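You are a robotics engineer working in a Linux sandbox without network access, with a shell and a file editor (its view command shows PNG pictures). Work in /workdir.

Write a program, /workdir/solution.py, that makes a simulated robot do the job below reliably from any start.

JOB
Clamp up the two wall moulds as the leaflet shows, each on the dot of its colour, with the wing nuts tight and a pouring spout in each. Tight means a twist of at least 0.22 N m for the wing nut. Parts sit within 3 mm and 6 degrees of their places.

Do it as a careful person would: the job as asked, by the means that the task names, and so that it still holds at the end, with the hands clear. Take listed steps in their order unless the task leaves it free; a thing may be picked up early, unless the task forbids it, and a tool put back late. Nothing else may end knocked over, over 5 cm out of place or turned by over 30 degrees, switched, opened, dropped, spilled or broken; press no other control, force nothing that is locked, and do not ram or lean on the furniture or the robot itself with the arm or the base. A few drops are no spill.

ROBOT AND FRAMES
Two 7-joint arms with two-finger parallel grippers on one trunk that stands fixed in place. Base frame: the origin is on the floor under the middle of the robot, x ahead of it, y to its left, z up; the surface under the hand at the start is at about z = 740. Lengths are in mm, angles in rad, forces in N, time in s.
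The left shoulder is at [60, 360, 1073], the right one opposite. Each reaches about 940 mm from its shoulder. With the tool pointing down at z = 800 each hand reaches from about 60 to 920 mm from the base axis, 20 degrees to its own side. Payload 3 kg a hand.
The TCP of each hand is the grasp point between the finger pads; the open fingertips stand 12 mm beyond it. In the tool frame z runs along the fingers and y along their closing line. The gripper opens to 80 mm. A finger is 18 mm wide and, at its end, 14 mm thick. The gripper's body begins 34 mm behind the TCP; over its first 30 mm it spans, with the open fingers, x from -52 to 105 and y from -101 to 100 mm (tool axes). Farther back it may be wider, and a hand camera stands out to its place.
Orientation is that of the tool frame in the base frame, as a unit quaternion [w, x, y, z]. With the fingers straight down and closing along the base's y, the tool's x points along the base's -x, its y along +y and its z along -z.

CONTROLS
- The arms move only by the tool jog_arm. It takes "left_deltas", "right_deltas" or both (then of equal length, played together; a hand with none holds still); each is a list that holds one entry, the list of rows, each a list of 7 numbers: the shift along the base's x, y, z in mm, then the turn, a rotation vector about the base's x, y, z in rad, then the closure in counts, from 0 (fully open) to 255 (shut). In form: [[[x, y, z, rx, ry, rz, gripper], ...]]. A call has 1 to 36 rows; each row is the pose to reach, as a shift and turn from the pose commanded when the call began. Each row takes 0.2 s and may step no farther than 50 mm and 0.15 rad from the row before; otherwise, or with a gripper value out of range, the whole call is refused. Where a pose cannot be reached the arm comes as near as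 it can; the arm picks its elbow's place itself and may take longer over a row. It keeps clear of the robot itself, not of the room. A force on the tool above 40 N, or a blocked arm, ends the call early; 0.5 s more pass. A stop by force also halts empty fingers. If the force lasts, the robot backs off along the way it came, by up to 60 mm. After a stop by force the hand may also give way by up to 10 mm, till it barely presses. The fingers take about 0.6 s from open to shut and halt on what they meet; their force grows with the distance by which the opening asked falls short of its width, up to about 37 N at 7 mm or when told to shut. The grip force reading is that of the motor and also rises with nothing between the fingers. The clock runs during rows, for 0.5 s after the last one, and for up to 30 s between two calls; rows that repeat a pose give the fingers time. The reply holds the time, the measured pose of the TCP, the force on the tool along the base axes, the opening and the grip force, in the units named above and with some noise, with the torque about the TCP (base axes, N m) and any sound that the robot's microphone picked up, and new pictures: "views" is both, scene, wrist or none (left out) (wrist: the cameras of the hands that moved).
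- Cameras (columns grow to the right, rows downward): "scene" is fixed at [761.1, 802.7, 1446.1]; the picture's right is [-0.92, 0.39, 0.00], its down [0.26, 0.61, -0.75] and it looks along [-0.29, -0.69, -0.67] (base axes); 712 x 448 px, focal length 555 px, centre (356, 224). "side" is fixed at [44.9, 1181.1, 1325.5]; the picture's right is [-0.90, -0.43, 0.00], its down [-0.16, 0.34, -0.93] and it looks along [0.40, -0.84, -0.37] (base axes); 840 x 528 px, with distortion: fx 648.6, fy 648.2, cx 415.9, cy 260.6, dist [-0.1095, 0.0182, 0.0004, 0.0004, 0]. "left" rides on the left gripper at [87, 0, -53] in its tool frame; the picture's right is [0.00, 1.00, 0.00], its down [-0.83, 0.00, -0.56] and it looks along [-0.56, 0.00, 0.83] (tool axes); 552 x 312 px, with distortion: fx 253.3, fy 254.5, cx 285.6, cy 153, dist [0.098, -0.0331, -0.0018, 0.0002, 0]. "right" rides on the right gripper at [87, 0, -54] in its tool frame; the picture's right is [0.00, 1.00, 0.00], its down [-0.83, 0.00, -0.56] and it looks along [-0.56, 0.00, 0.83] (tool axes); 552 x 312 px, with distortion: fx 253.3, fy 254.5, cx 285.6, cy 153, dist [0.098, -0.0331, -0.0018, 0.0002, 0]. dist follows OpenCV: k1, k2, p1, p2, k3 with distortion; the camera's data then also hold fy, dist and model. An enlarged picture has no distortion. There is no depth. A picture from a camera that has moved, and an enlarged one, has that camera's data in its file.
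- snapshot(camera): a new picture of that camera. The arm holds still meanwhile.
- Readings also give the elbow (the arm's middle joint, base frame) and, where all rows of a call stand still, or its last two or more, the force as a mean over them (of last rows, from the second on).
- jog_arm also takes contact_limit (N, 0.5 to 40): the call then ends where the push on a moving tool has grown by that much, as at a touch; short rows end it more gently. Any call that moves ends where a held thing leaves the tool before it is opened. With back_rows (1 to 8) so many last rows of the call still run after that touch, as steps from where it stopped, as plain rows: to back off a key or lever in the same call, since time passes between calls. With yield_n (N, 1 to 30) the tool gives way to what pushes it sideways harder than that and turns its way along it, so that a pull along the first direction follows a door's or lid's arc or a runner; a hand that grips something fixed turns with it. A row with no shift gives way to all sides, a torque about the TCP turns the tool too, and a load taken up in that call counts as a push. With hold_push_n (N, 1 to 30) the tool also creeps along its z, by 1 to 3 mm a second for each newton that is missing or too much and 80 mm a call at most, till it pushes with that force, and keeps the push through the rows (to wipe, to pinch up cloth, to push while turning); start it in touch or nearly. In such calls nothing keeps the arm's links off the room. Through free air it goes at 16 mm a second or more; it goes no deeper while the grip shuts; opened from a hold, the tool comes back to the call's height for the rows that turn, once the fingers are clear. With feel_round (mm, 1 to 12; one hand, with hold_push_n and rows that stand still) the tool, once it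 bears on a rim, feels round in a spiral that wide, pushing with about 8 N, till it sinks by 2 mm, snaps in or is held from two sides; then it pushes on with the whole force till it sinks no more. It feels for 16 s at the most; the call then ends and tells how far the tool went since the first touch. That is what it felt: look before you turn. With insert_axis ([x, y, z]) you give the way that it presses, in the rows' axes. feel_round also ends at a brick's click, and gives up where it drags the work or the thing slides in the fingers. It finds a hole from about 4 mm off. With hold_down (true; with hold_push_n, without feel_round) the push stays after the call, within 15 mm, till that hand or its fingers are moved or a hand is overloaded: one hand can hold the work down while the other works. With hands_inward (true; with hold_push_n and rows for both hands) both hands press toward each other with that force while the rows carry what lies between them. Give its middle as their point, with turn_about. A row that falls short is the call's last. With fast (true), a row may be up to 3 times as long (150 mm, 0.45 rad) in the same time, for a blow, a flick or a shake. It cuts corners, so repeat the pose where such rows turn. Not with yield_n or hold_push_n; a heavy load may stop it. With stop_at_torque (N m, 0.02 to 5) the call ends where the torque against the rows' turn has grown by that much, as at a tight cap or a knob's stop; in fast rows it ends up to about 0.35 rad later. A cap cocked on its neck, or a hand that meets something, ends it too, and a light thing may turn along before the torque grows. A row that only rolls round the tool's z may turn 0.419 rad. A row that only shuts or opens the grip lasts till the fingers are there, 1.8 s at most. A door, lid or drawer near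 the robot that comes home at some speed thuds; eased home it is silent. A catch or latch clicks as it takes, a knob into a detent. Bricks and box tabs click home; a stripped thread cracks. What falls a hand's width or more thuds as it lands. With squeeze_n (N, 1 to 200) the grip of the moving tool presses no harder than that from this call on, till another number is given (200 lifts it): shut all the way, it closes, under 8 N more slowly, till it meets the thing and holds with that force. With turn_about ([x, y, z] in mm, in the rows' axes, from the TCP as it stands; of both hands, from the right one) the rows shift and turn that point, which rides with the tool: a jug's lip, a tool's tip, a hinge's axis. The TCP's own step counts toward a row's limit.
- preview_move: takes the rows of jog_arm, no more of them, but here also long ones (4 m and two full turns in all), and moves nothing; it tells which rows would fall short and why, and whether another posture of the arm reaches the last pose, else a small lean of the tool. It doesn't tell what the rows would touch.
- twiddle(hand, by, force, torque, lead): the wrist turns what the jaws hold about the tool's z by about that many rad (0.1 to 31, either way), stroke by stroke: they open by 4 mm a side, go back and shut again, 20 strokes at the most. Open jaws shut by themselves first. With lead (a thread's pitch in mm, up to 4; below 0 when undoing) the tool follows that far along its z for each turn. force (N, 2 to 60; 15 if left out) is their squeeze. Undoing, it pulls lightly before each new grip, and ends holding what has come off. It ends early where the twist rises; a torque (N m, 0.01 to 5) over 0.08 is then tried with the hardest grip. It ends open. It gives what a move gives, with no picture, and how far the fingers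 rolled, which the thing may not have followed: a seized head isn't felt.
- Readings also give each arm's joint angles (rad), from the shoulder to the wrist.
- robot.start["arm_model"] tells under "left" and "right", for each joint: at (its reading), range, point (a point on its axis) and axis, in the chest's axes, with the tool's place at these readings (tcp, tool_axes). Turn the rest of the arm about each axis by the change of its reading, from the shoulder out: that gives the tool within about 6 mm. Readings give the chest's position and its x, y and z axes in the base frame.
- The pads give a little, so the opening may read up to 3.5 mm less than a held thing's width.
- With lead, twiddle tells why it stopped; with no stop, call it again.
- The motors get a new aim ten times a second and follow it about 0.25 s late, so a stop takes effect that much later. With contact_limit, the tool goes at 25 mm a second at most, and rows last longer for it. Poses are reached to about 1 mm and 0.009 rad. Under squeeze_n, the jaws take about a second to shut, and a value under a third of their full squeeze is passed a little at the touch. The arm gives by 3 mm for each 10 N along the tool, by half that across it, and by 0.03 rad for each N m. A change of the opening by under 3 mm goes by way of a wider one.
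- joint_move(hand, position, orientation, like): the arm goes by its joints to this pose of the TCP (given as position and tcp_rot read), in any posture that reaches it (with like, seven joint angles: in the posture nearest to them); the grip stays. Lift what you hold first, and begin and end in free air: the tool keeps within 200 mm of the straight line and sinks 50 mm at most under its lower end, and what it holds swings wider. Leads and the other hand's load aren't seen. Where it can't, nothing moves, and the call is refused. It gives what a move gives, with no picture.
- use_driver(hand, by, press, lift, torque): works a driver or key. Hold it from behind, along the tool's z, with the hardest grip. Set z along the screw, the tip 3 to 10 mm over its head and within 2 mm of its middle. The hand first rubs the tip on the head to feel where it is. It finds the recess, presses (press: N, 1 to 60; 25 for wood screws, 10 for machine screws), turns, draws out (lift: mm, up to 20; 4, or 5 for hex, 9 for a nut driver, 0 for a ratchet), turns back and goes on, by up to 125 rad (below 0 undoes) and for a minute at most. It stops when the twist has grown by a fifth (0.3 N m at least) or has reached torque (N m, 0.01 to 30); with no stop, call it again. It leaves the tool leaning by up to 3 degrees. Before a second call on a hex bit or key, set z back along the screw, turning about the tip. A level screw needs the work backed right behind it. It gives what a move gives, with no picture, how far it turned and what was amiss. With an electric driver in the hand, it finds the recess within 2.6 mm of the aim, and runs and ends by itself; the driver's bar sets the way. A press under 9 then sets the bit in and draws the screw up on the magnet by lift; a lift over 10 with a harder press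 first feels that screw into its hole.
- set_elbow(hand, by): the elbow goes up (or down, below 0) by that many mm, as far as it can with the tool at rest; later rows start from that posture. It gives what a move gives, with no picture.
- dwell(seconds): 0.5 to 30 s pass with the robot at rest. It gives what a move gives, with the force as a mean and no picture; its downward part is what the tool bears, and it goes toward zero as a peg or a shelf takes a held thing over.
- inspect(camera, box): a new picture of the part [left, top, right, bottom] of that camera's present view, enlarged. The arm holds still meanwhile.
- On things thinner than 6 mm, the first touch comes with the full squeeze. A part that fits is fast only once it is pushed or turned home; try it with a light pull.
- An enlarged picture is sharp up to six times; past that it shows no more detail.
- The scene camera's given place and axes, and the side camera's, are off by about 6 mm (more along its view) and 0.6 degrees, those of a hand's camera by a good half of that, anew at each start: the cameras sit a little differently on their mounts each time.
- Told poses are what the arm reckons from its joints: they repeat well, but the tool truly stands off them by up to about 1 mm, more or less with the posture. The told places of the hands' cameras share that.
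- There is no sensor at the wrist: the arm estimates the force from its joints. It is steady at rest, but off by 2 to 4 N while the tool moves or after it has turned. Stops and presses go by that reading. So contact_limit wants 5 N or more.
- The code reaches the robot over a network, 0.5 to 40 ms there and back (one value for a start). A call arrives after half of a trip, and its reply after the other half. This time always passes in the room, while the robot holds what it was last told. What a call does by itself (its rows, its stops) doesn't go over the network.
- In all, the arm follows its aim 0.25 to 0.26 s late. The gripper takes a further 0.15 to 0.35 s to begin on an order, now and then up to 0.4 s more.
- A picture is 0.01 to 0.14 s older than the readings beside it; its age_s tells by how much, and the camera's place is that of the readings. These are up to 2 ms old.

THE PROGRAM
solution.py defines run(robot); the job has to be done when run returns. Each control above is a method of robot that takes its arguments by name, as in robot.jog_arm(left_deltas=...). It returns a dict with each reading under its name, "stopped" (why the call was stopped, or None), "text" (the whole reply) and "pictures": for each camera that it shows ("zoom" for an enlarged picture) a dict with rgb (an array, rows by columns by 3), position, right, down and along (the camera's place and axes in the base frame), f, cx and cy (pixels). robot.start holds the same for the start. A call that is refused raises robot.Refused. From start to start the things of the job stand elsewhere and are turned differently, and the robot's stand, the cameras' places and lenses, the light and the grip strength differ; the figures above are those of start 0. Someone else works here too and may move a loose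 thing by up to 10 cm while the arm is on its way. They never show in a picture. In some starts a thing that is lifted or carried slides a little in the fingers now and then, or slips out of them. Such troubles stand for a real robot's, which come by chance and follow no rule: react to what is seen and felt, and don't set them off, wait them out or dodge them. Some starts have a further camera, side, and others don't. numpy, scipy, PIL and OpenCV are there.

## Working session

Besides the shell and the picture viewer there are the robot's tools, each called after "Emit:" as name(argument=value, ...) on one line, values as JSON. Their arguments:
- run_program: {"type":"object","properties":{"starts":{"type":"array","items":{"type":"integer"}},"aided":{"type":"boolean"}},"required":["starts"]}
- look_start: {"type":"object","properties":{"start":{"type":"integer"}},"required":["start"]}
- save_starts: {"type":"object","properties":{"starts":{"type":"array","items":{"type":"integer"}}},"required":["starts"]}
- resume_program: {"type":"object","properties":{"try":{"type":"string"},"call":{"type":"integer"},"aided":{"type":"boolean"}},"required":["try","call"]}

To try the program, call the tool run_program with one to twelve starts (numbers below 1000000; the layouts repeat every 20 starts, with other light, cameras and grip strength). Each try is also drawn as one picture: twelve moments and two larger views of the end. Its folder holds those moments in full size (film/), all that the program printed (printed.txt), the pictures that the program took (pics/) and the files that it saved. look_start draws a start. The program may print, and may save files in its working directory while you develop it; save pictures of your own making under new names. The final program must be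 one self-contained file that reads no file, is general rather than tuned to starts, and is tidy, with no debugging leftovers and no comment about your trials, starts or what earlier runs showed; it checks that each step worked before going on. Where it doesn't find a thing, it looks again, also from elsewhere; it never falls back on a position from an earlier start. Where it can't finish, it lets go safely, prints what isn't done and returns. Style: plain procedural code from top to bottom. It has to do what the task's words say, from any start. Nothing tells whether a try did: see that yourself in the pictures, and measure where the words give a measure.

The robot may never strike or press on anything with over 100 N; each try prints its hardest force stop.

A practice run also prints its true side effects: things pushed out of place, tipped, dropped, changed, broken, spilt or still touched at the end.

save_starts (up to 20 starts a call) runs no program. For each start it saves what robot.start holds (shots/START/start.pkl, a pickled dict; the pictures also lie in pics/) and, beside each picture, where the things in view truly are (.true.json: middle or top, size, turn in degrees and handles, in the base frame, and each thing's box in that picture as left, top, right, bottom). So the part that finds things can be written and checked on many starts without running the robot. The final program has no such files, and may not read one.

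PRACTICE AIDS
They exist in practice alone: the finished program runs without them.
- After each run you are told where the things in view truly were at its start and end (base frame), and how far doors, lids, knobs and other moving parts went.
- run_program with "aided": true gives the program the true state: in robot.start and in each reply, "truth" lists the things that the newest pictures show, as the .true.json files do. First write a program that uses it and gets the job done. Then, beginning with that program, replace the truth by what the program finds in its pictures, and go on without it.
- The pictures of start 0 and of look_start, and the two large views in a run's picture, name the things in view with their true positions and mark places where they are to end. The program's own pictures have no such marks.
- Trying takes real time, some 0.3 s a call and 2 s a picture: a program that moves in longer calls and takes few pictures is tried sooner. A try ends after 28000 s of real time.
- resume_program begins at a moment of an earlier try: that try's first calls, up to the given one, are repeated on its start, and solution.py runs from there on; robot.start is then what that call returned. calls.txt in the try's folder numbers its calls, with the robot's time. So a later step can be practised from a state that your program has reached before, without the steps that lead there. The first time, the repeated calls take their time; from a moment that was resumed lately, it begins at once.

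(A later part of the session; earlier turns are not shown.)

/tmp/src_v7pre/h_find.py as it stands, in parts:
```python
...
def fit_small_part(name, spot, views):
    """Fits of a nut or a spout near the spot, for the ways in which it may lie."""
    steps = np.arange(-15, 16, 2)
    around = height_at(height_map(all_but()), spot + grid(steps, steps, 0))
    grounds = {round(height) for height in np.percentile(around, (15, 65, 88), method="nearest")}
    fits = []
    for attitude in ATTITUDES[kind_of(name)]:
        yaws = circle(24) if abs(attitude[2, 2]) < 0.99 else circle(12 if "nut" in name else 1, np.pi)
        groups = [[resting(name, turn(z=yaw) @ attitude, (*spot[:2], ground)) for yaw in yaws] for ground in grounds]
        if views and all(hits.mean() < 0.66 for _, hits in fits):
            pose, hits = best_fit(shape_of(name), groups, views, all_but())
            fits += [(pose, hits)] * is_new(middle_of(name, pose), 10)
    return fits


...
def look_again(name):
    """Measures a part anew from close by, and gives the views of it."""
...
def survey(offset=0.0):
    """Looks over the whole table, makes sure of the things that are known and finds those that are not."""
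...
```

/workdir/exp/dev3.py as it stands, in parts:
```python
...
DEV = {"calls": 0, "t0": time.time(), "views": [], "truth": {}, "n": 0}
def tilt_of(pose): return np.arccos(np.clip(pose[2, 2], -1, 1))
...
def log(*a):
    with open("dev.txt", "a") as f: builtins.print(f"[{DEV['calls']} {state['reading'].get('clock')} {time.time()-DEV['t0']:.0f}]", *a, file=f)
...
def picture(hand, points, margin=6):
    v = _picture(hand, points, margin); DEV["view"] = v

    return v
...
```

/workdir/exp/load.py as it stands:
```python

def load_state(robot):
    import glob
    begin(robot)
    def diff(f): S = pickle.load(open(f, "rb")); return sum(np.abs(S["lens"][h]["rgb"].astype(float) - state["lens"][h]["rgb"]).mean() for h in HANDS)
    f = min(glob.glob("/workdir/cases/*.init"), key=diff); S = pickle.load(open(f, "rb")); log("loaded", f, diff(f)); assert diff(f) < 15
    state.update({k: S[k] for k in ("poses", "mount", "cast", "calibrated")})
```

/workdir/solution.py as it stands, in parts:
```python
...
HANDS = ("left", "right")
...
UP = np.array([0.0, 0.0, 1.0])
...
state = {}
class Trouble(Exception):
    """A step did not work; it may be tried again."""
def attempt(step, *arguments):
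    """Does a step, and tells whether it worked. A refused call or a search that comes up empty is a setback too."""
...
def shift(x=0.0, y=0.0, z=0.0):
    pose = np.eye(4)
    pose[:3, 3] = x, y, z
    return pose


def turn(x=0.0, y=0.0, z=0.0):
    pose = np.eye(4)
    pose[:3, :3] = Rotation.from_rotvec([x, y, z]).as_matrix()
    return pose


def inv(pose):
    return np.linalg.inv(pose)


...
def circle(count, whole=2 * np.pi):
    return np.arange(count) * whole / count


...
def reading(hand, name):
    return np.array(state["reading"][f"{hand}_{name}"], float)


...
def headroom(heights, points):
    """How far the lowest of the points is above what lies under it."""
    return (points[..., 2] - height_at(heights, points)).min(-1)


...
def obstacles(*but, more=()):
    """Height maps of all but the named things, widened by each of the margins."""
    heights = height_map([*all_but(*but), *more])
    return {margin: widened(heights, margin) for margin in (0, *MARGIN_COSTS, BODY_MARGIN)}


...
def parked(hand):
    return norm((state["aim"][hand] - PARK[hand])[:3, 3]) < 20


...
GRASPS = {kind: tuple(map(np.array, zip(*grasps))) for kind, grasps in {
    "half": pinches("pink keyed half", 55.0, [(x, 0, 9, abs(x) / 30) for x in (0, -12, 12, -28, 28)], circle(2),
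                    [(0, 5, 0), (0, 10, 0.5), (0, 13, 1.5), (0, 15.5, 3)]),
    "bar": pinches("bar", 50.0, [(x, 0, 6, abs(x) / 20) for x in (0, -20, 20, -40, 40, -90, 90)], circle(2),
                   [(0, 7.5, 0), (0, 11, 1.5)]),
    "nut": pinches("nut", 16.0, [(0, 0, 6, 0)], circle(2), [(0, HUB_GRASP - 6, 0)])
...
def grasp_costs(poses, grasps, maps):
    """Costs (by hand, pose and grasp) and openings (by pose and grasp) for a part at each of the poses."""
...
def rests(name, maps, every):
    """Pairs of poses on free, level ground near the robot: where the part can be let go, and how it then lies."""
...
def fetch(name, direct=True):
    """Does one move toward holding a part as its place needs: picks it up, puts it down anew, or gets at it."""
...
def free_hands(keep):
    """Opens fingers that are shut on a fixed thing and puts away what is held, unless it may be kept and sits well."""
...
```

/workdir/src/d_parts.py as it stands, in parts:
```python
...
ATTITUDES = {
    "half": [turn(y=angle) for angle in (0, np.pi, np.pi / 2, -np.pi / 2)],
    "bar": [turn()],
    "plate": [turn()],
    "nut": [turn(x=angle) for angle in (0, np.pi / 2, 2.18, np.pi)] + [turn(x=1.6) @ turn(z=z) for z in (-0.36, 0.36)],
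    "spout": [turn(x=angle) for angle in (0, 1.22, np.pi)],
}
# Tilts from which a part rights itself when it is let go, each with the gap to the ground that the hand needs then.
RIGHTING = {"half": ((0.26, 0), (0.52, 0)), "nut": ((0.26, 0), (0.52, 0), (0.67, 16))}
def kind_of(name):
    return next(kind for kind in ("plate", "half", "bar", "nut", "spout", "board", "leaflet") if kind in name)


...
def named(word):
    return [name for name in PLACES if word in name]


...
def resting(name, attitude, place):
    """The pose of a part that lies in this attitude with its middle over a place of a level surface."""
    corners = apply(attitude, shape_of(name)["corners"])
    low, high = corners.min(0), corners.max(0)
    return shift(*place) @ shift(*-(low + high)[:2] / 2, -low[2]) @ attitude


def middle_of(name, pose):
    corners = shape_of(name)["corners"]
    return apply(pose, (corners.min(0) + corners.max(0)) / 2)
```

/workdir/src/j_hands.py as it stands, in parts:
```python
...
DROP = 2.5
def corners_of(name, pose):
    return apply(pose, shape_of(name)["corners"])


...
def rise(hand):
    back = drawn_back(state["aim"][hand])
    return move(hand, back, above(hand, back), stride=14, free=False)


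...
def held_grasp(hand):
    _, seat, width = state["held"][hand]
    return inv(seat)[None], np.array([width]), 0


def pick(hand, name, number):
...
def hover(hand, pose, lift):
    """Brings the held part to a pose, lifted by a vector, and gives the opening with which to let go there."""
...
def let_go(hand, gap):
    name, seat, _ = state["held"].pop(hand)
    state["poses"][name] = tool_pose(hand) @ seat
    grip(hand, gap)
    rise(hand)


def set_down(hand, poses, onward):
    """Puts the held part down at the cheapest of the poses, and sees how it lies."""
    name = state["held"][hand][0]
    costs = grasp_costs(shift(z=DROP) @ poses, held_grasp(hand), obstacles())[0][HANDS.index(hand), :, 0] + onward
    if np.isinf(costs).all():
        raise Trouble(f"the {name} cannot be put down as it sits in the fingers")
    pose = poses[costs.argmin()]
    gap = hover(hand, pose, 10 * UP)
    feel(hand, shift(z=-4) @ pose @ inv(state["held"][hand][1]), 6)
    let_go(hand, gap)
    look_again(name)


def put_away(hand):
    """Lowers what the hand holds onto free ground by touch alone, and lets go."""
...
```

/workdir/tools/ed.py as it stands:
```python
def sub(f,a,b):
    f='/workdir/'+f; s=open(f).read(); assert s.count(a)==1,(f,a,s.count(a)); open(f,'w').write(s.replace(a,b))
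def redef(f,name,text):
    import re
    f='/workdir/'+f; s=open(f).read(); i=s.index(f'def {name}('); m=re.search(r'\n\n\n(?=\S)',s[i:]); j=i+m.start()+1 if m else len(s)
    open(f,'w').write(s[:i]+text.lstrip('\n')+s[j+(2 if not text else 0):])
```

```bash
cd /workdir; grep -l "no longer" runs/024*/dev.txt; f=$(grep -l "no longer" runs/024*/dev.txt | head -1); grep -n "accept\|REJECT\|PRINT" $f | grep -v "plate" | cut -c1-170 | sed -n 1,45p
```

```text
runs/024_start104/dev.txt
runs/024_start106/dev.txt
runs/024_start108/dev.txt
2:[5 8.3 19] REJECT look_again nut 2 [ 685.2 -127.   755.8] yaw 122.4 tilt 70.1 q 0.14/435 ERR [172.3 -40.3  -1.8] -17.6 70.1
3:[5 8.3 19] PRINT Setback: the nut 2 is not where it was left
4:[5 8.3 19] PRINT Setback: 'nut 2'
13:[41 66.2 103] REJECT find_flat_part pink holed half [706.3 439.  672.3] yaw -18.4 tilt 66.2 q 0.03/261 ERR [ 44.5 140.8 -81.1] -77.4 57.2
14:[41 66.2 103] PRINT Setback: the pink keyed half is not where it was left
15:[46 78.8 120] accept find_flat_part blue holed half [ 958.7 -165.4  672.9] yaw -169.1 tilt 50.8 q 0.50/243 ERR [377.6 251.7 -76.4] -79.1 41.8
16:[46 78.8 120] PRINT Setback: the blue keyed half is not where it was left
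18:[52 92.2 138] REJECT find_flat_part pink holed half [896.9 405.1 675.5] yaw -9.4 tilt 116.1 q 0.17/243 ERR [218.8 107.  -85.5] -68.4 107.1
19:[52 92.2 138] PRINT Setback: the pink holed half is not where it was left
20:[52 92.2 138] PRINT Setback: the blue holed half is not where it was left
22:[57 102.3 151] REJECT find_flat_part bar [603.   40.6 718.9] yaw 86.0 tilt 55.0 q 0.33/370 ERR [ 17.7  97.  -46.7] -4.0 55.0
23:[57 102.3 151] PRINT Setback: the bar is not where it was left
25:[63 115.2 172] REJECT look_again nut 1 [ 741.1 -272.1  747.3] yaw 117.7 tilt 79.0 q 0.22/441 ERR [ 55.6 144.9  -0.8] 54.7 79.0
26:[63 115.2 172] PRINT Setback: the nut 1 is not where it was left
28:[68 127.0 196] accept look_again nut 3 [ 737.9 -191.6  763.1] yaw -90.4 tilt 113.6 q 0.47/93 ERR [ 34.8 220.6   9.1] 26.6 113.6
29:[73 144.8 217] REJECT look_again spout 1 [728.8 338.1 796.2] yaw 0.0 tilt 178.4 q 0.02/333 ERR [150.2  34.3  10.2] 46.0 178.4
30:[73 144.8 217] PRINT Setback: the spout 1 is not where it was left
32:[78 152.0 229] REJECT look_again spout 2 [640.1 270.8 753.3] yaw 62.8 tilt 68.3 q 0.18/264 ERR [ 81.2 -42.9  -1.2] -71.2 68.3
33:[78 152.0 229] PRINT Setback: the spout 2 is not where it was left
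35:[83 159.4 242] accept find_flat_part pink holed half [672.5 295.7 747.9] yaw 59.9 tilt 8.3 q 0.99/439 ERR [ 2.5 -1.  -0.2] 0.9 -0.7
38:[89 168.8 256] accept find_flat_part pink keyed half [466.7  76.1 745.2] yaw 65.4 tilt 12.3 q 0.90/730 ERR [ 3.4 -0.9 -0.6] 0.4 0.3
41:[96 182.7 278] accept find_flat_part blue keyed half [ 689.7 -278.4  770.1] yaw -164.4 tilt 177.1 q 0.56/443 ERR [-4.1 -5.  -3.4] 179.6 177.1
43:[101 190.8 292] accept find_flat_part blue keyed half [ 583.3 -423.9  766.8] yaw -89.5 tilt 170.4 q 0.77/443 ERR [-110.6 -148.    -6.6] -105.5 170.4
44:[105 197.8 304] accept find_flat_part blue keyed half [ 691.4 -278.1  750.7] yaw 15.7 tilt 1.1 q 0.49/762 ERR [-2.6 -4.3  0.2] -0.3 1.1
45:[109 204.9 317] accept find_flat_part blue holed half [ 583.7 -421.   748.7] yaw -89.4 tilt 9.8 q 0.62/491 ERR [-4.4 -5.5  2.5] 0.6 0.8
47:[114 214.6 334] accept find_flat_part bar [586.3 -56.7 766. ] yaw 89.3 tilt 2.8 q 0.59/864 ERR [-3.8 -1.4  3. ] -0.7 2.8
50:[121 228.6 353] accept find_small_parts spout 1 [580.3 302.8 740.7] yaw 0.0 tilt 0.1 q 0.96/414 ERR [ 2.2 -1.2  0.7] 46.0 0.1
51:[125 234.1 361] accept find_small_parts spout 2 [790.7  96.  751.8] yaw 0.0 tilt 0.3 q 0.93/435 ERR [ 2.6 -1.1  0.8] -36.0 0.3
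54:[132 245.2 383] accept find_small_parts nut 1 [ 495.1 -312.5  748.7] yaw -98.8 tilt 93.5 q 0.52/514 ERR [-2.7 -4.8  0.1] 0.2 3.5
56:[137 255.0 404] accept find_small_parts nut 2 [ 690.8 -416.3  740.6] yaw 63.5 tilt 1.5 q 0.65/529 ERR [-3.4 -4.5  0.6] 0.5 1.5
58:[141 268.3 420] REJECT last_look nut 2 [ 692.9 -418.1  740.6] yaw 62.6 tilt 3.8 q 0.17/233 ERR [-1.3 -5.5  0.5] -0.4 3.8
59:[141 268.3 420] PRINT Setback: the nut 2 is no longer where it was
60:[146 276.5 436] accept look_again nut 2 [ 691.  -416.8  741.6] yaw 63.1 tilt 2.8 q 0.58/515 ERR [-3.  -4.3  1.6] 0.1 2.8
62:[150 286.3 449] REJECT last_look nut 2 [ 692.6 -417.1  739.9] yaw 61.7 tilt 3.0 q 0.18/236 ERR [-1.2 -4.7 -0.1] -1.3 3.0
63:[150 286.3 449] PRINT Setback: the nut 2 is no longer where it was
65:[156 295.4 467] accept look_again nut 2 [ 691.6 -416.6  740.7] yaw 62.3 tilt 2.4 q 0.50/527 ERR [-2.6 -4.2  0.7] -0.7 2.4
67:[160 305.8 480] REJECT last_look nut 2 [ 693.8 -418.4  741.7] yaw 62.2 tilt 6.3 q 0.24/232 ERR [-0.9 -5.5  1.6] -0.8 6.3
68:[160 305.8 480] PRINT Setback: the nut 2 is no longer where it was
70:[166 314.8 497] accept look_again nut 2 [ 691.2 -416.5  740.7] yaw 61.9 tilt 1.8 q 0.60/528 ERR [-2.6 -4.2  0.7] -1.1 1.8
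72:[170 325.1 509] REJECT last_look nut 2 [ 693.6 -417.1  738.9] yaw 61.9 tilt 3.7 q 0.18/233 ERR [-0.6 -4.4 -1.2] -1.1 3.7
73:[170 325.1 509] PRINT Setback: the nut 2 is no longer where it was
74:[175 333.4 525] accept look_again nut 2 [ 691.3 -416.5  740.9] yaw 62.0 tilt 1.6 q 0.58/530 ERR [-2.7 -4.2  0.9] -1.0 1.6
75:[178 342.7 537] REJECT last_look nut 2 [ 693.9 -417.9  740.1] yaw 63.4 tilt 3.8 q 0.29/233 ERR [-0.7 -5.7  0.1] 0.4 3.8
76:[178 342.7 537] PRINT Setback: the nut 2 is no longer where it was
77:[183 350.9 549] accept look_again nut 2 [ 690.9 -416.3  740.5] yaw 63.1 tilt 0.4 q 0.61/530 ERR [-3.  -4.3  0.5] 0.1 0.4
```

```bash
cd /workdir; export OMP_NUM_THREADS=1; cat > exp/e13.py <<'P'

RNG = np.random.default_rng()
_feel = feel
def feel(hand, target, limit=8.0, pace=1.0):
    r = _feel(hand, target, limit, pace)
    if limit == 18:
        DEV["f"] = reading(hand, "wrist_force"), r; picture(hand, corners_of("nut", state["poses"][DEV["name"]]), 20); log("pressed pic")
    return r
def trial(name, k):
    P = state["poses"][name]; G = GRASPS["nut"]; roll = np.arcsin(P[2, 0])
    if P[2, 2] > 0.9:
        maps = obstacles(name)
        spot = middle_of(name, rests(name, maps, False)[0, 0]) - [0, 0, 10]
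        poses = np.array([resting(name, turn(z=y) @ turn(x=a), spot + [0, 0, 5]) for y in circle(8) for a in (1.5, -1.5)])
        C = grasp_costs(P[None], G, maps)[0][:, 0] + grasp_costs(poses, G, maps)[0].min(1) + 50 * (G[1] != 36)
        h, g = np.unravel_index(C.argmin(), C.shape); hand = HANDS[h]
        pick(hand, name, g); poses = shift(z=2) @ poses
        c = grasp_costs(poses, held_grasp(hand), obstacles())[0][h, :, 0] + RNG.random(len(poses)) * .5
        gap = hover(hand, poses[c.argmin()], 0 * UP); let_go(hand, gap); look_again(name)
        log("RESULT laid", f"{np.degrees(tilt_of(state['poses'][name])):.0f}")
        return
    tag = f"T tilt {np.degrees(tilt_of(P)):.0f} roll {roll:.2f}"; DEV["f"] = None; state["slides"] = []
    fetch(name); Q = state["poses"][name]
    log("RESULT", tag, DEV["f"], "->", f"{np.degrees(tilt_of(Q)):.0f}", (Q - P)[:2, 3])
def back(name):
    free_hands(False)
    for h in HANDS:
        if not parked(h): rise(h)
    if name not in state["poses"] or not attempt(look_again, name): survey()
def run(robot):
    load_state(robot)
    name = DEV["name"] = min(named("nut"), key=lambda n: state["poses"][n][2, 2]); look_again(name)
    for k in range(60):
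        if state["reading"]["clock"] > 600: break
        if not attempt(trial, name, k): attempt(back, name)
def print(*a): log("PRINT", *a)
P
python - <<'P'
exec(open('tools/ed.py').read())
sub('src/h_find.py','for attitude in ATTITUDES[kind_of(name)]:\n        yaws','for attitude in ATTITUDES[kind_of(name)] + PROPPED:\n        yaws')
sub('src/d_parts.py','''# Tilts from which''','''# Two ways in which a small part may lean on an edge.
PROPPED = [turn(x=0.9), turn(y=0.6)]
# Tilts from which''')
P
grep -n "feel(hand, shift(z=-4)" src/j_hands.py; cat src/*.py exp/dev3.py exp/load.py exp/e13.py > solution.py
```

```text
150:    feel(hand, shift(z=-4) @ pose @ inv(state["held"][hand][1]), 6)
```

```bash
cd /workdir; python - <<'P'
exec(open('tools/ed.py').read())
redef('src/j_hands.py','set_down','''
def set_down(hand, poses, onward):
    """Puts the held part down at the cheapest of the poses, and sees how it lies."""
    name, maps = state["held"][hand][0], obstacles()
    costs = grasp_costs(shift(z=DROP) @ poses, held_grasp(hand), maps)[0][HANDS.index(hand), :, 0] + onward
    if np.isinf(costs).all():
        raise Trouble(f"the {name} cannot be put down as it sits in the fingers")
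    pose = poses[costs.argmin()]
    gap = hover(hand, pose, 10 * UP)
    grounded = headroom(maps[0], corners_of(name, pose)) < DROP
    feel(hand, shift(z=-4 if grounded else 1) @ pose @ inv(state["held"][hand][1]), 6)
    let_go(hand, gap)
    look_again(name)
''')
P
cat src/*.py exp/dev3.py exp/load.py exp/e13.py > solution.py
```

```text
(no output)
```

Emit:
run_program(starts=[104,106], aided=true)

```text
start 104: the program ran to its end; ended at 634 s after 300 calls; force stops 0; side effects: none; picture: runs/026_start104/film.png
truly, at the start (base frame, mm): clamp plate middle [695.0, -55.0, 787.0], turned -90.0 degrees; keyed mould half middle [461.0, 78.0, 757.0], turned 65.0 degrees; holed mould half middle [670.0, 298.0, 757.0], turned 59.0 degrees; pouring spout middle [578.0, 304.0, 763.0], turned 134.0 degrees; keyed mould half middle [694.0, -274.0, 762.0], turned 16.0 degrees; holed mould half middle [588.0, -417.0, 755.0], turned 90.0 degrees; pouring spout middle [788.0, 97.0, 774.0], turned 36.0 degrees; clamp bar middle [590.0, -55.0, 769.0], turned -90.0 degrees; wing nut middle [694.0, -412.0, 750.0], turned 63.0 degrees; wing nut middle [488.0, -306.0, 748.0], turned 81.0 degrees; wing nut middle [521.0, -82.0, 761.0], turned 140.0 degrees; moulding work board middle [655.0, -55.0, 758.0], turned -90.0 degrees
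truly, at the end (base frame, mm): clamp plate middle [695.0, -55.0, 787.0], turned -90.0 degrees; keyed mould half middle [461.0, 78.0, 757.0], turned 65.0 degrees; holed mould half middle [670.0, 298.0, 757.0], turned 60.0 degrees; pouring spout middle [578.0, 304.0, 763.0], turned 134.0 degrees; keyed mould half middle [694.0, -274.0, 762.0], turned 16.0 degrees; holed mould half middle [588.0, -417.0, 755.0], turned 90.0 degrees; pouring spout middle [788.0, 97.0, 774.0], turned 36.0 degrees; clamp bar middle [590.0, -55.0, 769.0], turned -90.0 degrees; wing nut middle [694.0, -412.0, 750.0], turned 63.0 degrees; wing nut middle [641.0, 159.0, 761.0], turned 158.0 degrees; wing nut middle [521.0, -82.0, 761.0], turned 140.0 degrees; moulding work board middle [655.0, -55.0, 758.0], turned -90.0 degrees; moulding leaflet middle [938.0, -12.0, 873.0], turned -89.0 degrees; yellow lead middle [669.0, 557.0, 742.0]; red lead middle [621.0, 574.0, 742.0]; blue lead middle [669.0, 591.0, 742.0]

start 106: the program ran to its end; ended at 629 s after 309 calls; force stops 0; side effects: none; picture: runs/026_start106/film.png
truly, at the start (base frame, mm): clamp plate middle [745.0, -5.0, 787.0], turned -90.0 degrees; keyed mould half middle [508.0, 158.0, 751.0], turned 55.0 degrees; holed mould half middle [696.0, 344.0, 756.0], turned 8.0 degrees; pouring spout middle [611.0, 143.0, 774.0], turned -34.0 degrees; keyed mould half middle [722.0, -237.0, 762.0], turned -156.0 degrees; holed mould half middle [529.0, -97.0, 756.0], turned 125.0 degrees; pouring spout middle [807.0, 208.0, 774.0], turned -97.0 degrees; clamp bar middle [538.0, 34.0, 756.0], turned 4.0 degrees; wing nut middle [572.0, -361.0, 747.0], turned -3.0 degrees; wing nut middle [540.0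, -265.0, 750.0], turned -89.0 degrees; wing nut middle [838.0, -250.0, 761.0], turned 142.0 degrees; moulding work board middle [705.0, -5.0, 758.0], turned -90.0 degrees
truly, at the end (base frame, mm): clamp plate middle [745.0, -5.0, 787.0], turned -90.0 degrees; keyed mould half middle [508.0, 158.0, 751.0], turned 55.0 degrees; holed mould half middle [696.0, 344.0, 756.0], turned 8.0 degrees; pouring spout middle [611.0, 143.0, 774.0], turned -34.0 degrees; keyed mould half middle [722.0, -237.0, 762.0], turned -156.0 degrees; holed mould half middle [529.0, -97.0, 756.0], turned 125.0 degrees; pouring spout middle [807.0, 208.0, 774.0], turned -97.0 degrees; clamp bar middle [538.0, 34.0, 756.0], turned 4.0 degrees; wing nut middle [621.0, -66.0, 761.0], turned 180.0 degrees; wing nut middle [540.0, -265.0, 750.0], turned -89.0 degrees; wing nut middle [838.0, -250.0, 761.0], turned 142.0 degrees; moulding work board middle [705.0, -5.0, 758.0], turned -90.0 degrees; yellow plug middle [441.0, 608.0, 746.0], turned -91.0 degrees; moulding leaflet middle [968.0, 44.0, 873.0], turned -90.0 degrees; red lead middle [671.0, 624.0, 742.0]; white lead middle [671.0, 658.0, 742.0]
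```

```bash
cd /workdir; for s in 104 106; do grep -h "RESULT\|PRINT\|pressed" runs/026_start$s/dev.txt | cut -c1-170; echo; done; grep -c inspect runs/026_start104/calls.txt
```

```text
[15 23.9 32] pressed pic
[22 37.4 52] RESULT T tilt 92 roll -0.36 (array([-0.2,  2. , -1.2]), False) -> 125 [-5.54  2.54]
[47 113.3 177] RESULT T tilt 125 roll -0.00 None -> 125 [-43.42 273.14]
[74 186.6 302] RESULT T tilt 125 roll 0.00 None -> 0 [197.7  199.52]
[85 209.3 339] PRINT Setback: the nut 2 sits badly in the fingers
[108 257.3 420] PRINT Setback: the nut 2 sits badly in the fingers
[123 289.8 475] PRINT Setback: the nut 2 is no longer where it was
[128 297.4 491] PRINT Setback: the nut 2 is not where it was left
[167 362.7 582] PRINT Setback: the nut 2 sits badly in the fingers
[190 411.0 656] PRINT Setback: the nut 2 sits badly in the fingers
[210 450.4 720] PRINT Setback: the nut 2 sits badly in the fingers
[230 489.5 779] PRINT Setback: the nut 2 sits badly in the fingers
[250 529.1 853] PRINT Setback: the nut 2 sits badly in the fingers
[270 568.8 919] PRINT Setback: the nut 2 sits badly in the fingers
[290 609.0 983] PRINT Setback: the nut 2 sits badly in the fingers

[29 74.2 120] RESULT T tilt 125 roll 0.00 None -> 0 [ 46.6 286.9]
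[38 92.2 148] PRINT Setback: the fingers did not get hold of the nut 3
[55 125.2 192] PRINT Setback: the fingers did not get hold of the nut 3
[71 157.4 233] PRINT Setback: the fingers did not get hold of the nut 3
[88 190.6 279] PRINT Setback: the fingers did not get hold of the nut 3
[105 223.7 329] PRINT Setback: the fingers did not get hold of the nut 3
[121 255.9 377] PRINT Setback: the fingers did not get hold of the nut 3
[137 287.6 422] PRINT Setback: the fingers did not get hold of the nut 3
[154 320.8 467] PRINT Setback: the fingers did not get hold of the nut 3
[171 354.1 512] PRINT Setback: the fingers did not get hold of the nut 3
[187 386.0 552] PRINT Setback: the fingers did not get hold of the nut 3
[204 419.0 596] PRINT Setback: the fingers did not get hold of the nut 3
[221 452.1 640] PRINT Setback: the fingers did not get hold of the nut 3
[237 484.1 682] PRINT Setback: the fingers did not get hold of the nut 3
[254 517.1 723] PRINT Setback: the fingers did not get hold of the nut 3
[270 549.3 767] PRINT Setback: the fingers did not get hold of the nut 3
[286 581.5 817] PRINT Setback: the fingers did not get hold of the nut 3
[303 614.9 865] PRINT Setback: the fingers did not get hold of the nut 3

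83
```

```bash
cd /workdir; sed -n '/^\[29 /,/^\[56 /p' runs/026_start106/dev.txt | cut -c1-200; sed -n 34,40p runs/026_start106/calls.txt | cut -c1-250; awk '$1>=33 && $1<=39' runs/026_start106/joints.txt; ls runs/026_start106 | head -20;  sed -n '/^\[74 /,/^\[130 /p' runs/026_start104/dev.txt | cut -c1-200
```

```text
[29 74.2 120] accept look_again nut 3 [619.9 -65.4 751.1] yaw -0.3 tilt 0.5 q 0.71/525 ERR [-0.1  0.5  0.1] -0.3 0.5
[29 74.2 120] RESULT T tilt 125 roll 0.00 None -> 0 [ 46.6 286.9]
[33 85.5 136] accept last_look nut 3 [620.  -65.  750.7] yaw -0.4 tilt 1.6 q 0.84/190 ERR [-0.   0.7 -0.3] -0.4 1.6
[35 87.5 139] accept last_look nut 3 [619.9 -65.1 750.3] yaw -0.1 tilt 0.4 q 0.84/184 ERR [-0.1  0.8 -0.7] -0.1 0.4
[37 90.9 144]    reply: stopped in row 9 (left hand): the force on the tool changed by as much as was asked; the commanded pose now li
[38 92.2 148]    reply: stopped in row 4 (left hand): the force on the tool changed by as much as was asked; the commanded pose now li
[38 92.2 148] PRINT Setback: the fingers did not get hold of the nut 3
[41 100.5 159]    reply: right hand out of reach, approached as far as the arm can: row 1
[45 106.9 168] accept look_again nut 3 [620.3 -65.5 750.5] yaw -0.2 tilt 0.3 q 0.72/480 ERR [ 0.3  0.5 -0.5] -0.2 0.3
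[46 109.0 171]    reply: right hand out of reach, approached as far as the arm can: row 1
[50 118.3 181] accept last_look nut 3 [620.1 -65.  750.6] yaw -0.3 tilt 1.6 q 0.86/190 ERR [ 0.1  0.8 -0.4] -0.3 1.6
[52 120.4 185] accept last_look nut 3 [620.1 -65.1 750.5] yaw -0.2 tilt 0.4 q 0.86/185 ERR [ 0.1  0.9 -0.5] -0.2 0.4
[54 124.0 189]    reply: stopped in row 10 (left hand): the force on the tool changed by as much as was asked; the commanded pose now l
[55 125.2 192]    reply: stopped in row 4 (left hand): the force on the tool changed by as much as was asked; the commanded pose now li
[55 125.2 192] PRINT Setback: the fingers did not get hold of the nut 3
[61 139.0 210] accept look_again nut 3 [619.9 -65.5 751.4] yaw -0.2 tilt 0.4 q 0.69/523 ERR [-0.   0.5  0.4] -0.2 0.4
[62 141.1 212]    reply: right hand out of reach, approached as far as the arm can: row 1
[66 150.3 221] accept last_look nut 3 [620.4 -64.8 750.4] yaw -0.2 tilt 1.9 q 0.83/189 ERR [ 0.3  0.9 -0.6] -0.2 1.9
[68 152.4 225] accept last_look nut 3 [620.  -65.  750.8] yaw -0.5 tilt 0.6 q 0.82/185 ERR [ 0.   0.9 -0.2] -0.5 0.6
[70 156.1 230]    reply: stopped in row 11 (left hand): the force on the tool changed by as much as was asked; the commanded pose now l
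[71 157.4 233]    reply: stopped in row 4 (left hand): the force on the tool changed by as much as was asked; the commanded pose now li
[71 157.4 233] PRINT Setback: the fingers did not get hold of the nut 3
[76 169.9 249]    reply: right hand out of reach, approached as far as the arm can: row 1
[78 172.1 252] accept look_again nut 3 [620.  -65.5 750.8] yaw -0.4 tilt 0.3 q 0.75/480 ERR [ 0.   0.5 -0.2] -0.4 0.3
[79 174.6 256]    reply: right hand out of reach, approached as far as the arm can: row 1
[83 183.9 269] accept last_look nut 3 [620.4 -65.  750.5] yaw -0.3 tilt 1.4 q 0.85/190 ERR [ 0.3  0.8 -0.5] -0.3 1.4
[85 186.0 272] accept last_look nut 3 [619.9 -65.2 750.9] yaw -0.0 tilt 0.4 q 0.83/185 ERR [-0.   0.8 -0.1] -0.0 0.4
[87 189.4 276]    reply: stopped in row 9 (left hand): the force on the tool changed by as much as was asked; the commanded pose now li
[88 190.6 279]    reply: stopped in row 4 (left hand): the force on the tool changed by as much as was asked; the commanded pose now li
[88 190.6 279] PRINT Setback: the fingers did not get hold of the nut 3
[93 203.2 297]    reply: right hand out of reach, approached as far as the arm can: row 1
[95 205.3 301] accept look_again nut 3 [620.4 -65.7 750.8] yaw -0.3 tilt 0.9 q 0.75/480 ERR [ 0.3  0.4 -0.2] -0.3 0.9
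[96 207.8 305]    reply: right hand out of reach, approached as far as the arm can: row 1
[100 216.8 317] accept last_look nut 3 [620.  -65.  750.6] yaw -0.3 tilt 1.7 q 0.85/189 ERR [-0.1  0.8 -0.4] -0.3 1.7
[102 218.9 320] accept last_look nut 3 [620.2 -65.2 750.5] yaw -0.5 tilt 0.3 q 0.87/185 ERR [ 0.3  0.8 -0.5] -0.5 0.3
[104 222.5 326]    reply: stopped in row 10 (left hand): the force on the tool changed by as much as was asked; the commanded pose now l
[105 223.7 329]    reply: stopped in row 3 (left hand): the force on the tool changed by as much as was asked; the commanded pose now li
[105 223.7 329] PRINT Setback: the fingers did not get hold of the nut 3
[111 237.3 349] accept look_again nut 3 [620.2 -65.7 751.1] yaw -0.2 tilt 0.4 q 0.71/523 ERR [0.2 0.3 0.1] -0.2 0.4
[112 239.5 352]    reply: right hand out of reach, approached as far as the arm can: row 1
[116 248.8 365] accept last_look nut 3 [620.3 -64.9 750.5] yaw -0.1 tilt 1.9 q 0.87/189 ERR [ 0.2  0.8 -0.5] -0.1 1.9
[118 250.9 369] accept last_look nut 3 [619.9 -65.1 750.5] yaw -0.0 tilt 0.3 q 0.86/184 ERR [-0.   0.9 -0.5] -0.0 0.3
[120 254.6 374]    reply: stopped in row 11 (left hand): the force on the tool changed by as much as was asked; the commanded pose now l
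[121 255.9 377]    reply: stopped in row 3 (left hand): the force on the tool changed by as much as was asked; the commanded pose now li
[121 255.9 377] PRINT Setback: the fingers did not get hold of the nut 3
[127 269.5 397] accept look_again nut 3 [619.8 -65.6 751.3] yaw -0.5 tilt 0.3 q 0.73/523 ERR [-0.2  0.4  0.3] -0.5 0.3
[128 271.5 400]    reply: right hand out of reach, approached as far as the arm can: row 1
[132 280.6 412] accept last_look nut 3 [620.1 -65.1 750.7] yaw -0.4 tilt 1.5 q 0.83/191 ERR [ 0.   0.6 -0.3] -0.4 1.5
[134 282.7 415] accept last_look nut 3 [620.1 -65.1 750.5] yaw -0.3 tilt 0.2 q 0.88/184 ERR [ 0.1  0.9 -0.5] -0.3 0.2
[136 286.4 420]    reply: stopped in row 11 (left hand): the force on the tool changed by as much as was asked; the commanded pose now l
[137 287.6 422]    reply: stopped in row 3 (left hand): the force on the tool changed by as much as was asked; the commanded pose now li
[137 287.6 422] PRINT Setback: the fingers did not get hold of the nut 3
[142 300.1 436]    reply: right hand out of reach, approached as far as the arm can: row 1
[144 302.3 440] accept look_again nut 3 [620.4 -65.8 750.6] yaw -0.7 tilt 0.3 q 0.74/480 ERR [ 0.4  0.2 -0.4] -0.7 0.3
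[145 304.6 443]    reply: right hand out of reach, approached as far as the arm can: row 1
[149 313.8 456] accept last_look nut 3 [620.6 -65.3 750.2] yaw 0.5 tilt 0.5 q 0.85/189 ERR [ 0.5  0.7 -0.8] 0.5 0.5
[151 315.9 459] accept last_look nut 3 [619.9 -65.2 750.7] yaw -0.4 tilt 0.4 q 0.87/188 ERR [-0.1  0.9 -0.3] -0.4 0.4
[153 319.6 464]    reply: stopped in row 10 (left hand): the force on the tool changed by as much as was asked; the commanded pose now l
[154 320.8 467]    reply: stopped in row 4 (left hand): the force on the tool changed by as much as was asked; the commanded pose now li
[154 320.8 467] PRINT Setback: the fingers did not get hold of the nut 3
[159 333.3 483]    reply: right hand out of reach, approached as far as the arm can: row 1
[161 335.5 486] accept look_again nut 3 [620.  -65.7 751.2] yaw -0.3 tilt 0.5 q 0.71/526 ERR [0.  0.2 0.2] -0.3 0.5
[162 337.7 489]    reply: right hand out of reach, approached as far as the arm can: row 1
[166 347.0 499] accept last_look nut 3 [620.2 -65.3 750.4] yaw 0.6 tilt 0.4 q 0.86/189 ERR [ 0.2  0.7 -0.6] 0.6 0.4
[168 349.1 503] accept last_look nut 3 [620.1 -65.3 750.7] yaw -0.2 tilt 0.4 q 0.85/184 ERR [ 0.2  0.7 -0.3] -0.2 0.4
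[170 352.8 509]    reply: stopped in row 10 (left hand): the force on the tool changed by as much as was asked; the commanded pose now l
[171 354.1 512]    reply: stopped in row 4 (left hand): the force on the tool changed by as much as was asked; the commanded pose now li
[171 354.1 512] PRINT Setback: the fingers did not get hold of the nut 3
[177 368.0 528] accept look_again nut 3 [620.3 -65.9 751. ] yaw -0.5 tilt 0.6 q 0.72/494 ERR [ 0.3  0.2 -0. ] -0.5 0.6
[178 370.0 531]    reply: right hand out of reach, approached as far as the arm can: row 1
[182 379.1 542] accept last_look nut 3 [620.2 -65.3 750.6] yaw 0.6 tilt 0.5 q 0.90/191 ERR [ 0.1  0.7 -0.4] 0.6 0.5
[184 381.2 545] accept last_look nut 3 [620.1 -65.5 750.8] yaw -0.1 tilt 0.3 q 0.84/185 ERR [ 0.1  0.5 -0.2] -0.1 0.3
[186 384.7 549]    reply: stopped in row 9 (left hand): the force on the tool changed by as much as was asked; the commanded pose now li
[187 386.0 552]    reply: stopped in row 4 (left hand): the force on the tool changed by as much as was asked; the commanded pose now li
[187 386.0 552] PRINT Setback: the fingers did not get hold of the nut 3
[192 398.7 568]    reply: right hand out of reach, approached as far as the arm can: row 1
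[194 400.9 571] accept look_again nut 3 [620.  -65.4 751.4] yaw -0.3 tilt 0.4 q 0.71/523 ERR [-0.   0.5  0.4] -0.3 0.4
[195 402.9 574]    reply: right hand out of reach, approached as far as the arm can: row 1
[199 412.0 584] accept last_look nut 3 [620.3 -64.7 750.6] yaw -0.3 tilt 1.9 q 0.84/190 ERR [ 0.2  1.  -0.4] -0.3 1.9
[201 414.1 587] accept last_look nut 3 [620.  -65.2 750.7] yaw -0.5 tilt 0.2 q 0.88/184 ERR [ 0.   0.8 -0.3] -0.5 0.2
[203 417.8 593]    reply: stopped in row 10 (left hand): the force on the tool changed by as much as was asked; the commanded pose now l
[204 419.0 596]    reply: stopped in row 3 (left hand): the force on the tool changed by as much as was asked; the commanded pose now li
[204 419.0 596] PRINT Setback: the fingers did not get hold of the nut 3
[209 431.5 611]    reply: right hand out of reach, approached as far as the arm can: row 1
[211 433.6 614] accept look_again nut 3 [620.2 -65.8 750.9] yaw -0.4 tilt 0.6 q 0.74/492 ERR [ 0.2  0.3 -0.1] -0.4 0.6
[212 435.8 616]    reply: right hand out of reach, approached as far as the arm can: row 1
[216 444.9 628] accept last_look nut 3 [620.3 -64.8 750.7] yaw -0.1 tilt 1.6 q 0.86/190 ERR [ 0.2  0.9 -0.3] -0.1 1.6
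[218 447.0 631] accept last_look nut 3 [620.2 -65.4 750.5] yaw -0.7 tilt 0.5 q 0.87/184 ERR [ 0.3  0.5 -0.5] -0.7 0.5
[220 450.8 637]    reply: stopped in row 11 (left hand): the force on the tool changed by as much as was asked; the commanded pose now l
[221 452.1 640]    reply: stopped in row 4 (left hand): the force on the tool changed by as much as was asked; the commanded pose now li
[221 452.1 640] PRINT Setback: the fingers did not get hold of the nut 3
[227 465.9 658] accept look_again nut 3 [620.5 -65.7 750.5] yaw -0.4 tilt 0.5 q 0.73/480 ERR [ 0.5  0.4 -0.5] -0.4 0.5
[228 467.9 660]    reply: right hand out of reach, approached as far as the arm can: row 1
[232 477.0 670] accept last_look nut 3 [620.2 -65.  750.4] yaw -0.3 tilt 1.8 q 0.85/189 ERR [ 0.1  0.7 -0.6] -0.3 1.8
[234 479.0 674] accept last_look nut 3 [620.8 -64.7 750.4] yaw -0.8 tilt 0.4 q 0.84/183 ERR [ 0.8  1.3 -0.6] -0.8 0.4
[236 482.7 679]    reply: stopped in row 10 (left hand): the force on the tool changed by as much as was asked; the commanded pose now l
[237 484.1 682]    reply: stopped in row 4 (left hand): the force on the tool changed by as much as was asked; the commanded pose now li
[237 484.1 682] PRINT Setback: the fingers did not get hold of the nut 3
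[242 496.6 696]    reply: right hand out of reach, approached as far as the arm can: row 1
[244 498.7 699] accept look_again nut 3 [620.1 -65.5 750.6] yaw -0.4 tilt 0.3 q 0.74/479 ERR [ 0.2  0.5 -0.4] -0.4 0.3
[245 501.0 702]    reply: right hand out of reach, approached as far as the arm can: row 1
[249 510.2 713] accept last_look nut 3 [620.2 -65.  750.7] yaw -0.3 tilt 1.7 q 0.84/189 ERR [ 0.1  0.7 -0.3] -0.3 1.7
[251 512.3 716] accept last_look nut 3 [620.  -65.3 750.6] yaw -0.1 tilt 0.4 q 0.84/185 ERR [ 0.   0.7 -0.4] -0.1 0.4
[253 515.8 720]    reply: stopped in row 9 (left hand): the force on the tool changed by as much as was asked; the commanded pose now li
[254 517.1 723]    reply: stopped in row 4 (left hand): the force on the tool changed by as much as was asked; the commanded pose now li
[254 517.1 723] PRINT Setback: the fingers did not get hold of the nut 3
[260 530.9 742] accept look_again nut 3 [620.3 -65.9 750.9] yaw -0.3 tilt 0.4 q 0.74/482 ERR [ 0.2  0.2 -0.1] -0.3 0.4
[261 533.2 745]    reply: right hand out of reach, approached as far as the arm can: row 1
[265 542.3 757] accept last_look nut 3 [620.5 -65.6 750.5] yaw 0.5 tilt 0.6 q 0.85/189 ERR [ 0.4  0.5 -0.5] 0.5 0.6
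[267 544.4 760] accept last_look nut 3 [620.  -65.3 750.5] yaw -0.4 tilt 0.2 q 0.86/183 ERR [ 0.1  0.7 -0.5] -0.4 0.2
[269 548.1 764]    reply: stopped in row 10 (left hand): the force on the tool changed by as much as was asked; the commanded pose now l
[270 549.3 767]    reply: stopped in row 3 (left hand): the force on the tool changed by as much as was asked; the commanded pose now li
[270 549.3 767] PRINT Setback: the fingers did not get hold of the nut 3
[276 563.0 785] accept look_again nut 3 [620.2 -65.5 750.7] yaw -0.4 tilt 0.5 q 0.74/480 ERR [ 0.2  0.4 -0.3] -0.4 0.5
[277 565.1 792]    reply: right hand out of reach, approached as far as the arm can: row 1
[281 574.4 804] accept last_look nut 3 [620.1 -64.9 750.4] yaw -0.1 tilt 1.7 q 0.84/189 ERR [ 0.   0.8 -0.6] -0.1 1.7
[283 576.4 807] accept last_look nut 3 [620.  -65.2 750.4] yaw -0.5 tilt 0.3 q 0.85/183 ERR [ 0.1  0.8 -0.6] -0.5 0.3
[285 580.2 814]    reply: stopped in row 11 (left hand): the force on the tool changed by as much as was asked; the commanded pose now l
[286 581.5 817]    reply: stopped in row 4 (left hand): the force on the tool changed by as much as was asked; the commanded pose now li
[286 581.5 817] PRINT Setback: the fingers did not get hold of the nut 3
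[291 594.2 834]    reply: right hand out of reach, approached as far as the arm can: row 1
[293 596.4 837] accept look_again nut 3 [620.5 -65.8 751. ] yaw -0.4 tilt 0.4 q 0.72/523 ERR [-0.6  0.2  0. ] -0.4 0.4
[294 598.6 840]    reply: right hand out of reach, approached as far as the arm can: row 1
[298 607.9 853] accept last_look nut 3 [620.3 -65.3 750.4] yaw 0.6 tilt 0.4 q 0.87/189 ERR [-0.8  0.7 -0.6] 0.6 0.4
[300 610.0 857] accept last_look nut 3 [620.  -65.3 750.7] yaw -0.1 tilt 0.3 q 0.84/195 ERR [-1.   0.7 -0.3] -0.1 0.3
[302 613.6 862]    reply: stopped in row 10 (left hand): the force on the tool changed by as much as was asked; the commanded pose now l
[303 614.9 865]    reply: stopped in row 4 (left hand): the force on the tool changed by as much as was asked; the commanded pose now li
[303 614.9 865] PRINT Setback: the fingers did not get hold of the nut 3
[309 628.6 882] accept look_again nut 3 [620.3 -65.8 750.7] yaw -0.3 tilt 0.3 q 0.74/480 ERR [-0.7  0.2 -0.3] -0.3 0.3
34 87.5 s jog_arm
35 87.5 s inspect
36 88.6 s jog_arm
37 90.9 s jog_arm
38 92.2 s jog_arm
39 94.8 s jog_arm
40 99.4 s jog_arm
34 jog_arm left 619.6 -64.7 791.2 0.0 0.004 1.0 0.001 0.508 0.855 0.169 1.536 -0.185 0.766 0.745 307.9 206.0 1219.1
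36 jog_arm left 619.7 -64.8 791.4 0.0 0.004 1.0 0.001 0.508 0.855 0.169 1.536 -0.185 0.766 0.745 307.9 206.0 1219.1
37 jog_arm left 620.8 -65.6 775.1 0.0 0.005 1.0 0.0 0.511 0.89 0.164 1.52 -0.188 0.747 0.745 312.1 202.9 1209.1
38 jog_arm left 620.5 -65.4 775.1 0.0 -0.001 1.0 -0.001 0.513 0.888 0.162 1.522 -0.185 0.745 0.754 312.1 202.9 1209.1
39 jog_arm left 619.6 -65.0 855.4 0.0 -0.001 1.0 0.0 0.499 0.738 0.182 1.562 -0.161 0.855 0.742 292.0 216.0 1252.0
calls.txt
dev.txt
film
film.png
joints.txt
o0005_nut_3.jpg
o0008_nut_3.jpg
o0010_nut_3.jpg
o0029_nut_3.jpg
o0033_nut_3.jpg
o0035_nut_3.jpg
o0045_nut_3.jpg
o0050_nut_3.jpg
o0052_nut_3.jpg
o0061_nut_3.jpg
o0066_nut_3.jpg
o0068_nut_3.jpg
o0078_nut_3.jpg
o0083_nut_3.jpg
o0085_nut_3.jpg
[74 186.6 302] accept look_again nut 2 [647.  168.3 750.8] yaw 131.8 tilt 2.0 q 0.73/437 ERR [-0.3  0.1 -0.2] -0.2 2.0
[74 186.6 302] RESULT T tilt 125 roll 0.00 None -> 0 [197.7  199.52]
[78 199.6 321] accept last_look nut 2 [647.1 168.1 751.3] yaw 131.8 tilt 1.0 q 0.77/214 ERR [-0.1 -0.   0.3] -0.2 1.0
[80 201.6 324] accept last_look nut 2 [646.7 167.9 751.4] yaw 132.2 tilt 0.4 q 0.79/212 ERR [-0.2 -0.   0.4] 0.2 0.4
[85 209.3 339] PRINT Setback: the nut 2 sits badly in the fingers
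[86 211.2 342]    reply: left hand out of reach, approached as far as the arm can: row 1
[90 230.3 379]    reply: stopped in row 16 (left hand): the force on the tool changed by as much as was asked; the commanded pose now l
[96 240.5 393]    reply: left hand out of reach, approached as far as the arm can: row 1
[98 242.7 396] accept look_again nut 2 [638.5 160.8 751.5] yaw -44.8 tilt 0.4 q 0.72/481 ERR [-0.5 -0.3  0.5] 0.2 0.4
[101 247.7 404] accept last_look nut 2 [638.5 161.  751.4] yaw -46.0 tilt 0.3 q 0.82/214 ERR [-0.6  0.   0.4] -1.0 0.3
[103 249.8 407] accept last_look nut 2 [638.5 161.  751.4] yaw -45.0 tilt 0.1 q 0.85/225 ERR [-0.5  0.   0.4] -0.0 0.1
[108 257.3 420] PRINT Setback: the nut 2 sits badly in the fingers
[111 271.3 446]    reply: stopped in row 17 (left hand): the force on the tool changed by as much as was asked; the commanded pose now l
[118 282.5 463] accept look_again nut 2 [640.  159.5 751. ] yaw -45.0 tilt 1.2 q 0.74/440 ERR [-0.2  0.3 -0. ] -0.0 1.2
[121 287.8 471] accept last_look nut 2 [639.1 159.7 751.7] yaw -45.0 tilt 1.1 q 0.86/214 ERR [-0.8  0.9  0.7] -0.0 1.1
[123 289.8 475] REJECT last_look nut 2 [643.5 158.8 751. ] yaw -50.6 tilt 10.1 q 0.03/199 ERR [-62.   40.8  -0.2] -6.6 10.1
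[123 289.8 475] PRINT Setback: the nut 2 is no longer where it was
[128 297.4 491] REJECT look_again nut 2 [629.5 172.6 759.2] yaw -105.3 tilt 49.5 q 0.23/505 ERR [-76.4  48.2   4.6] -61.3 49.5
[128 297.4 491] PRINT Setback: the nut 2 is not where it was left
[148 328.0 533] accept find_plate plate [694.7 -54.2 750.3] yaw -90.0 tilt 0.3 q 0.51/3924 ERR [-0.1  0.7 -0.7] -0.0 0.3
[152 335.8 543] accept refit_plate plate [694.2 -54.8 750.7] yaw -90.1 tilt 0.6 q 0.55/3007 ERR [-0.4  0.3 -0.3] -0.1 0.6
[156 341.3 552] accept find_small_parts nut 2 [704.1 117.6 750.8] yaw 135.9 tilt 1.3 q 0.79/450 ERR [-0.1  0.5 -0.2] -0.1 1.3
[160 353.4 566] accept last_look nut 2 [704.3 117.6 751.6] yaw 136.4 tilt 0.9 q 0.81/216 ERR [0.4 0.4 0.6] 0.4 0.9
[162 355.5 570] accept last_look nut 2 [704.2 117.4 751.5] yaw 135.7 tilt 0.3 q 0.85/239 ERR [0.2 0.5 0.5] -0.3 0.3
[167 362.7 582] PRINT Setback: the nut 2 sits badly in the fingers
[168 365.1 586]    reply: left hand out of reach, approached as far as the arm can: row 1
[172 384.4 619]    reply: stopped in row 17 (left hand): the force on the tool changed by as much as was asked; the commanded pose now l
[178 394.5 630]    reply: left hand out of reach, approached as far as the arm can: row 1
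[180 396.7 634] accept look_again nut 2 [639.3 161.1 750.9] yaw -45.4 tilt 1.7 q 0.71/440 ERR [ 0.  -0.1 -0.1] -0.4 1.7
[183 401.6 641] accept last_look nut 2 [638.9 161.4 751.3] yaw -46.0 tilt 0.2 q 0.79/216 ERR [-0.1  0.4  0.3] -1.0 0.2
[185 403.7 644] accept last_look nut 2 [638.9 161.2 751.3] yaw -45.8 tilt 0.2 q 0.87/223 ERR [-0.   0.2  0.3] -0.8 0.2
[190 411.0 656] PRINT Setback: the nut 2 sits badly in the fingers
[193 424.8 681]    reply: stopped in row 17 (left hand): the force on the tool changed by as much as was asked; the commanded pose now l
[200 436.2 696] accept look_again nut 2 [639.3 160.3 751.1] yaw -44.9 tilt 0.6 q 0.70/481 ERR [-0.7  0.2  0.1] 0.1 0.6
[203 441.1 703] accept last_look nut 2 [639.1 160.5 751.6] yaw -45.0 tilt 1.0 q 0.87/215 ERR [-0.7  0.6  0.6] 0.0 1.0
[205 443.1 707] accept last_look nut 2 [639.6 160.5 751.2] yaw -45.3 tilt 0.2 q 0.86/238 ERR [-0.4  0.6  0.2] -0.3 0.2
[210 450.4 720] PRINT Setback: the nut 2 sits badly in the fingers
[213 464.2 739]    reply: stopped in row 16 (left hand): the force on the tool changed by as much as was asked; the commanded pose now l
[220 475.3 755] accept look_again nut 2 [640.1 160.  750.9] yaw -45.2 tilt 0.9 q 0.75/435 ERR [-1.1 -0.  -0.1] -0.2 0.9
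[223 480.2 763] accept last_look nut 2 [639.8 160.  751.6] yaw -45.9 tilt 0.2 q 0.83/216 ERR [-1.2  0.   0.6] -0.9 0.2
[225 482.3 766] accept last_look nut 2 [639.9 160.1 751.6] yaw -45.6 tilt 0.2 q 0.86/225 ERR [-1.   0.1  0.6] -0.6 0.2
[230 489.5 779] PRINT Setback: the nut 2 sits badly in the fingers
[233 503.3 811]    reply: stopped in row 16 (left hand): the force on the tool changed by as much as was asked; the commanded pose now l
[240 514.6 828] accept look_again nut 2 [640.3 159.9 750.8] yaw -44.5 tilt 1.3 q 0.71/427 ERR [-0.8 -0.2 -0.2] 0.5 1.3
[243 519.6 836] accept last_look nut 2 [640.  160.4 751.5] yaw -45.3 tilt 0.2 q 0.86/214 ERR [-1.   0.3  0.5] -0.3 0.2
[245 521.6 839] accept last_look nut 2 [640.2 160.1 751.5] yaw -44.9 tilt 0.1 q 0.87/228 ERR [-0.8  0.2  0.5] 0.1 0.1
[250 529.1 853] PRINT Setback: the nut 2 sits badly in the fingers
[253 542.9 877]    reply: stopped in row 16 (left hand): the force on the tool changed by as much as was asked; the commanded pose now l
[260 554.0 894] accept look_again nut 2 [640.2 159.5 750.4] yaw -45.0 tilt 1.6 q 0.75/425 ERR [-0.   0.4 -0.6] 0.0 1.6
[263 559.4 902] accept last_look nut 2 [639.4 159.5 751.7] yaw -44.9 tilt 1.1 q 0.82/214 ERR [-0.4  0.6  0.7] 0.1 1.1
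[265 561.5 906] accept last_look nut 2 [639.7 159.7 751.4] yaw -45.3 tilt 0.2 q 0.85/238 ERR [-0.3  0.7  0.4] -0.3 0.2
[270 568.8 919] PRINT Setback: the nut 2 sits badly in the fingers
[273 583.1 942]    reply: stopped in row 16 (left hand): the force on the tool changed by as much as was asked; the commanded pose now l
[280 594.4 959] accept look_again nut 2 [640.4 160.  750.6] yaw -45.4 tilt 1.5 q 0.73/436 ERR [-0.8 -0.1 -0.4] -0.4 1.5
[283 599.4 967] accept last_look nut 2 [639.8 160.2 751.4] yaw -46.0 tilt 0.2 q 0.83/216 ERR [-1.2  0.2  0.4] -1.0 0.2
[285 601.5 970] accept last_look nut 2 [640.  160.  751.6] yaw -45.9 tilt 0.4 q 0.86/213 ERR [-1.   0.   0.6] -0.9 0.4
[290 609.0 983] PRINT Setback: the nut 2 sits badly in the fingers
[293 623.1 1011]    reply: stopped in row 17 (left hand): the force on the tool changed by as much as was asked; the commanded pose now l
[300 634.2 1029] accept look_again nut 2 [640.4 159.6 750.8] yaw 158.4 tilt 1.2 q 0.74/483 ERR [-0.7  0.4 -0.2] 0.4 1.2
```

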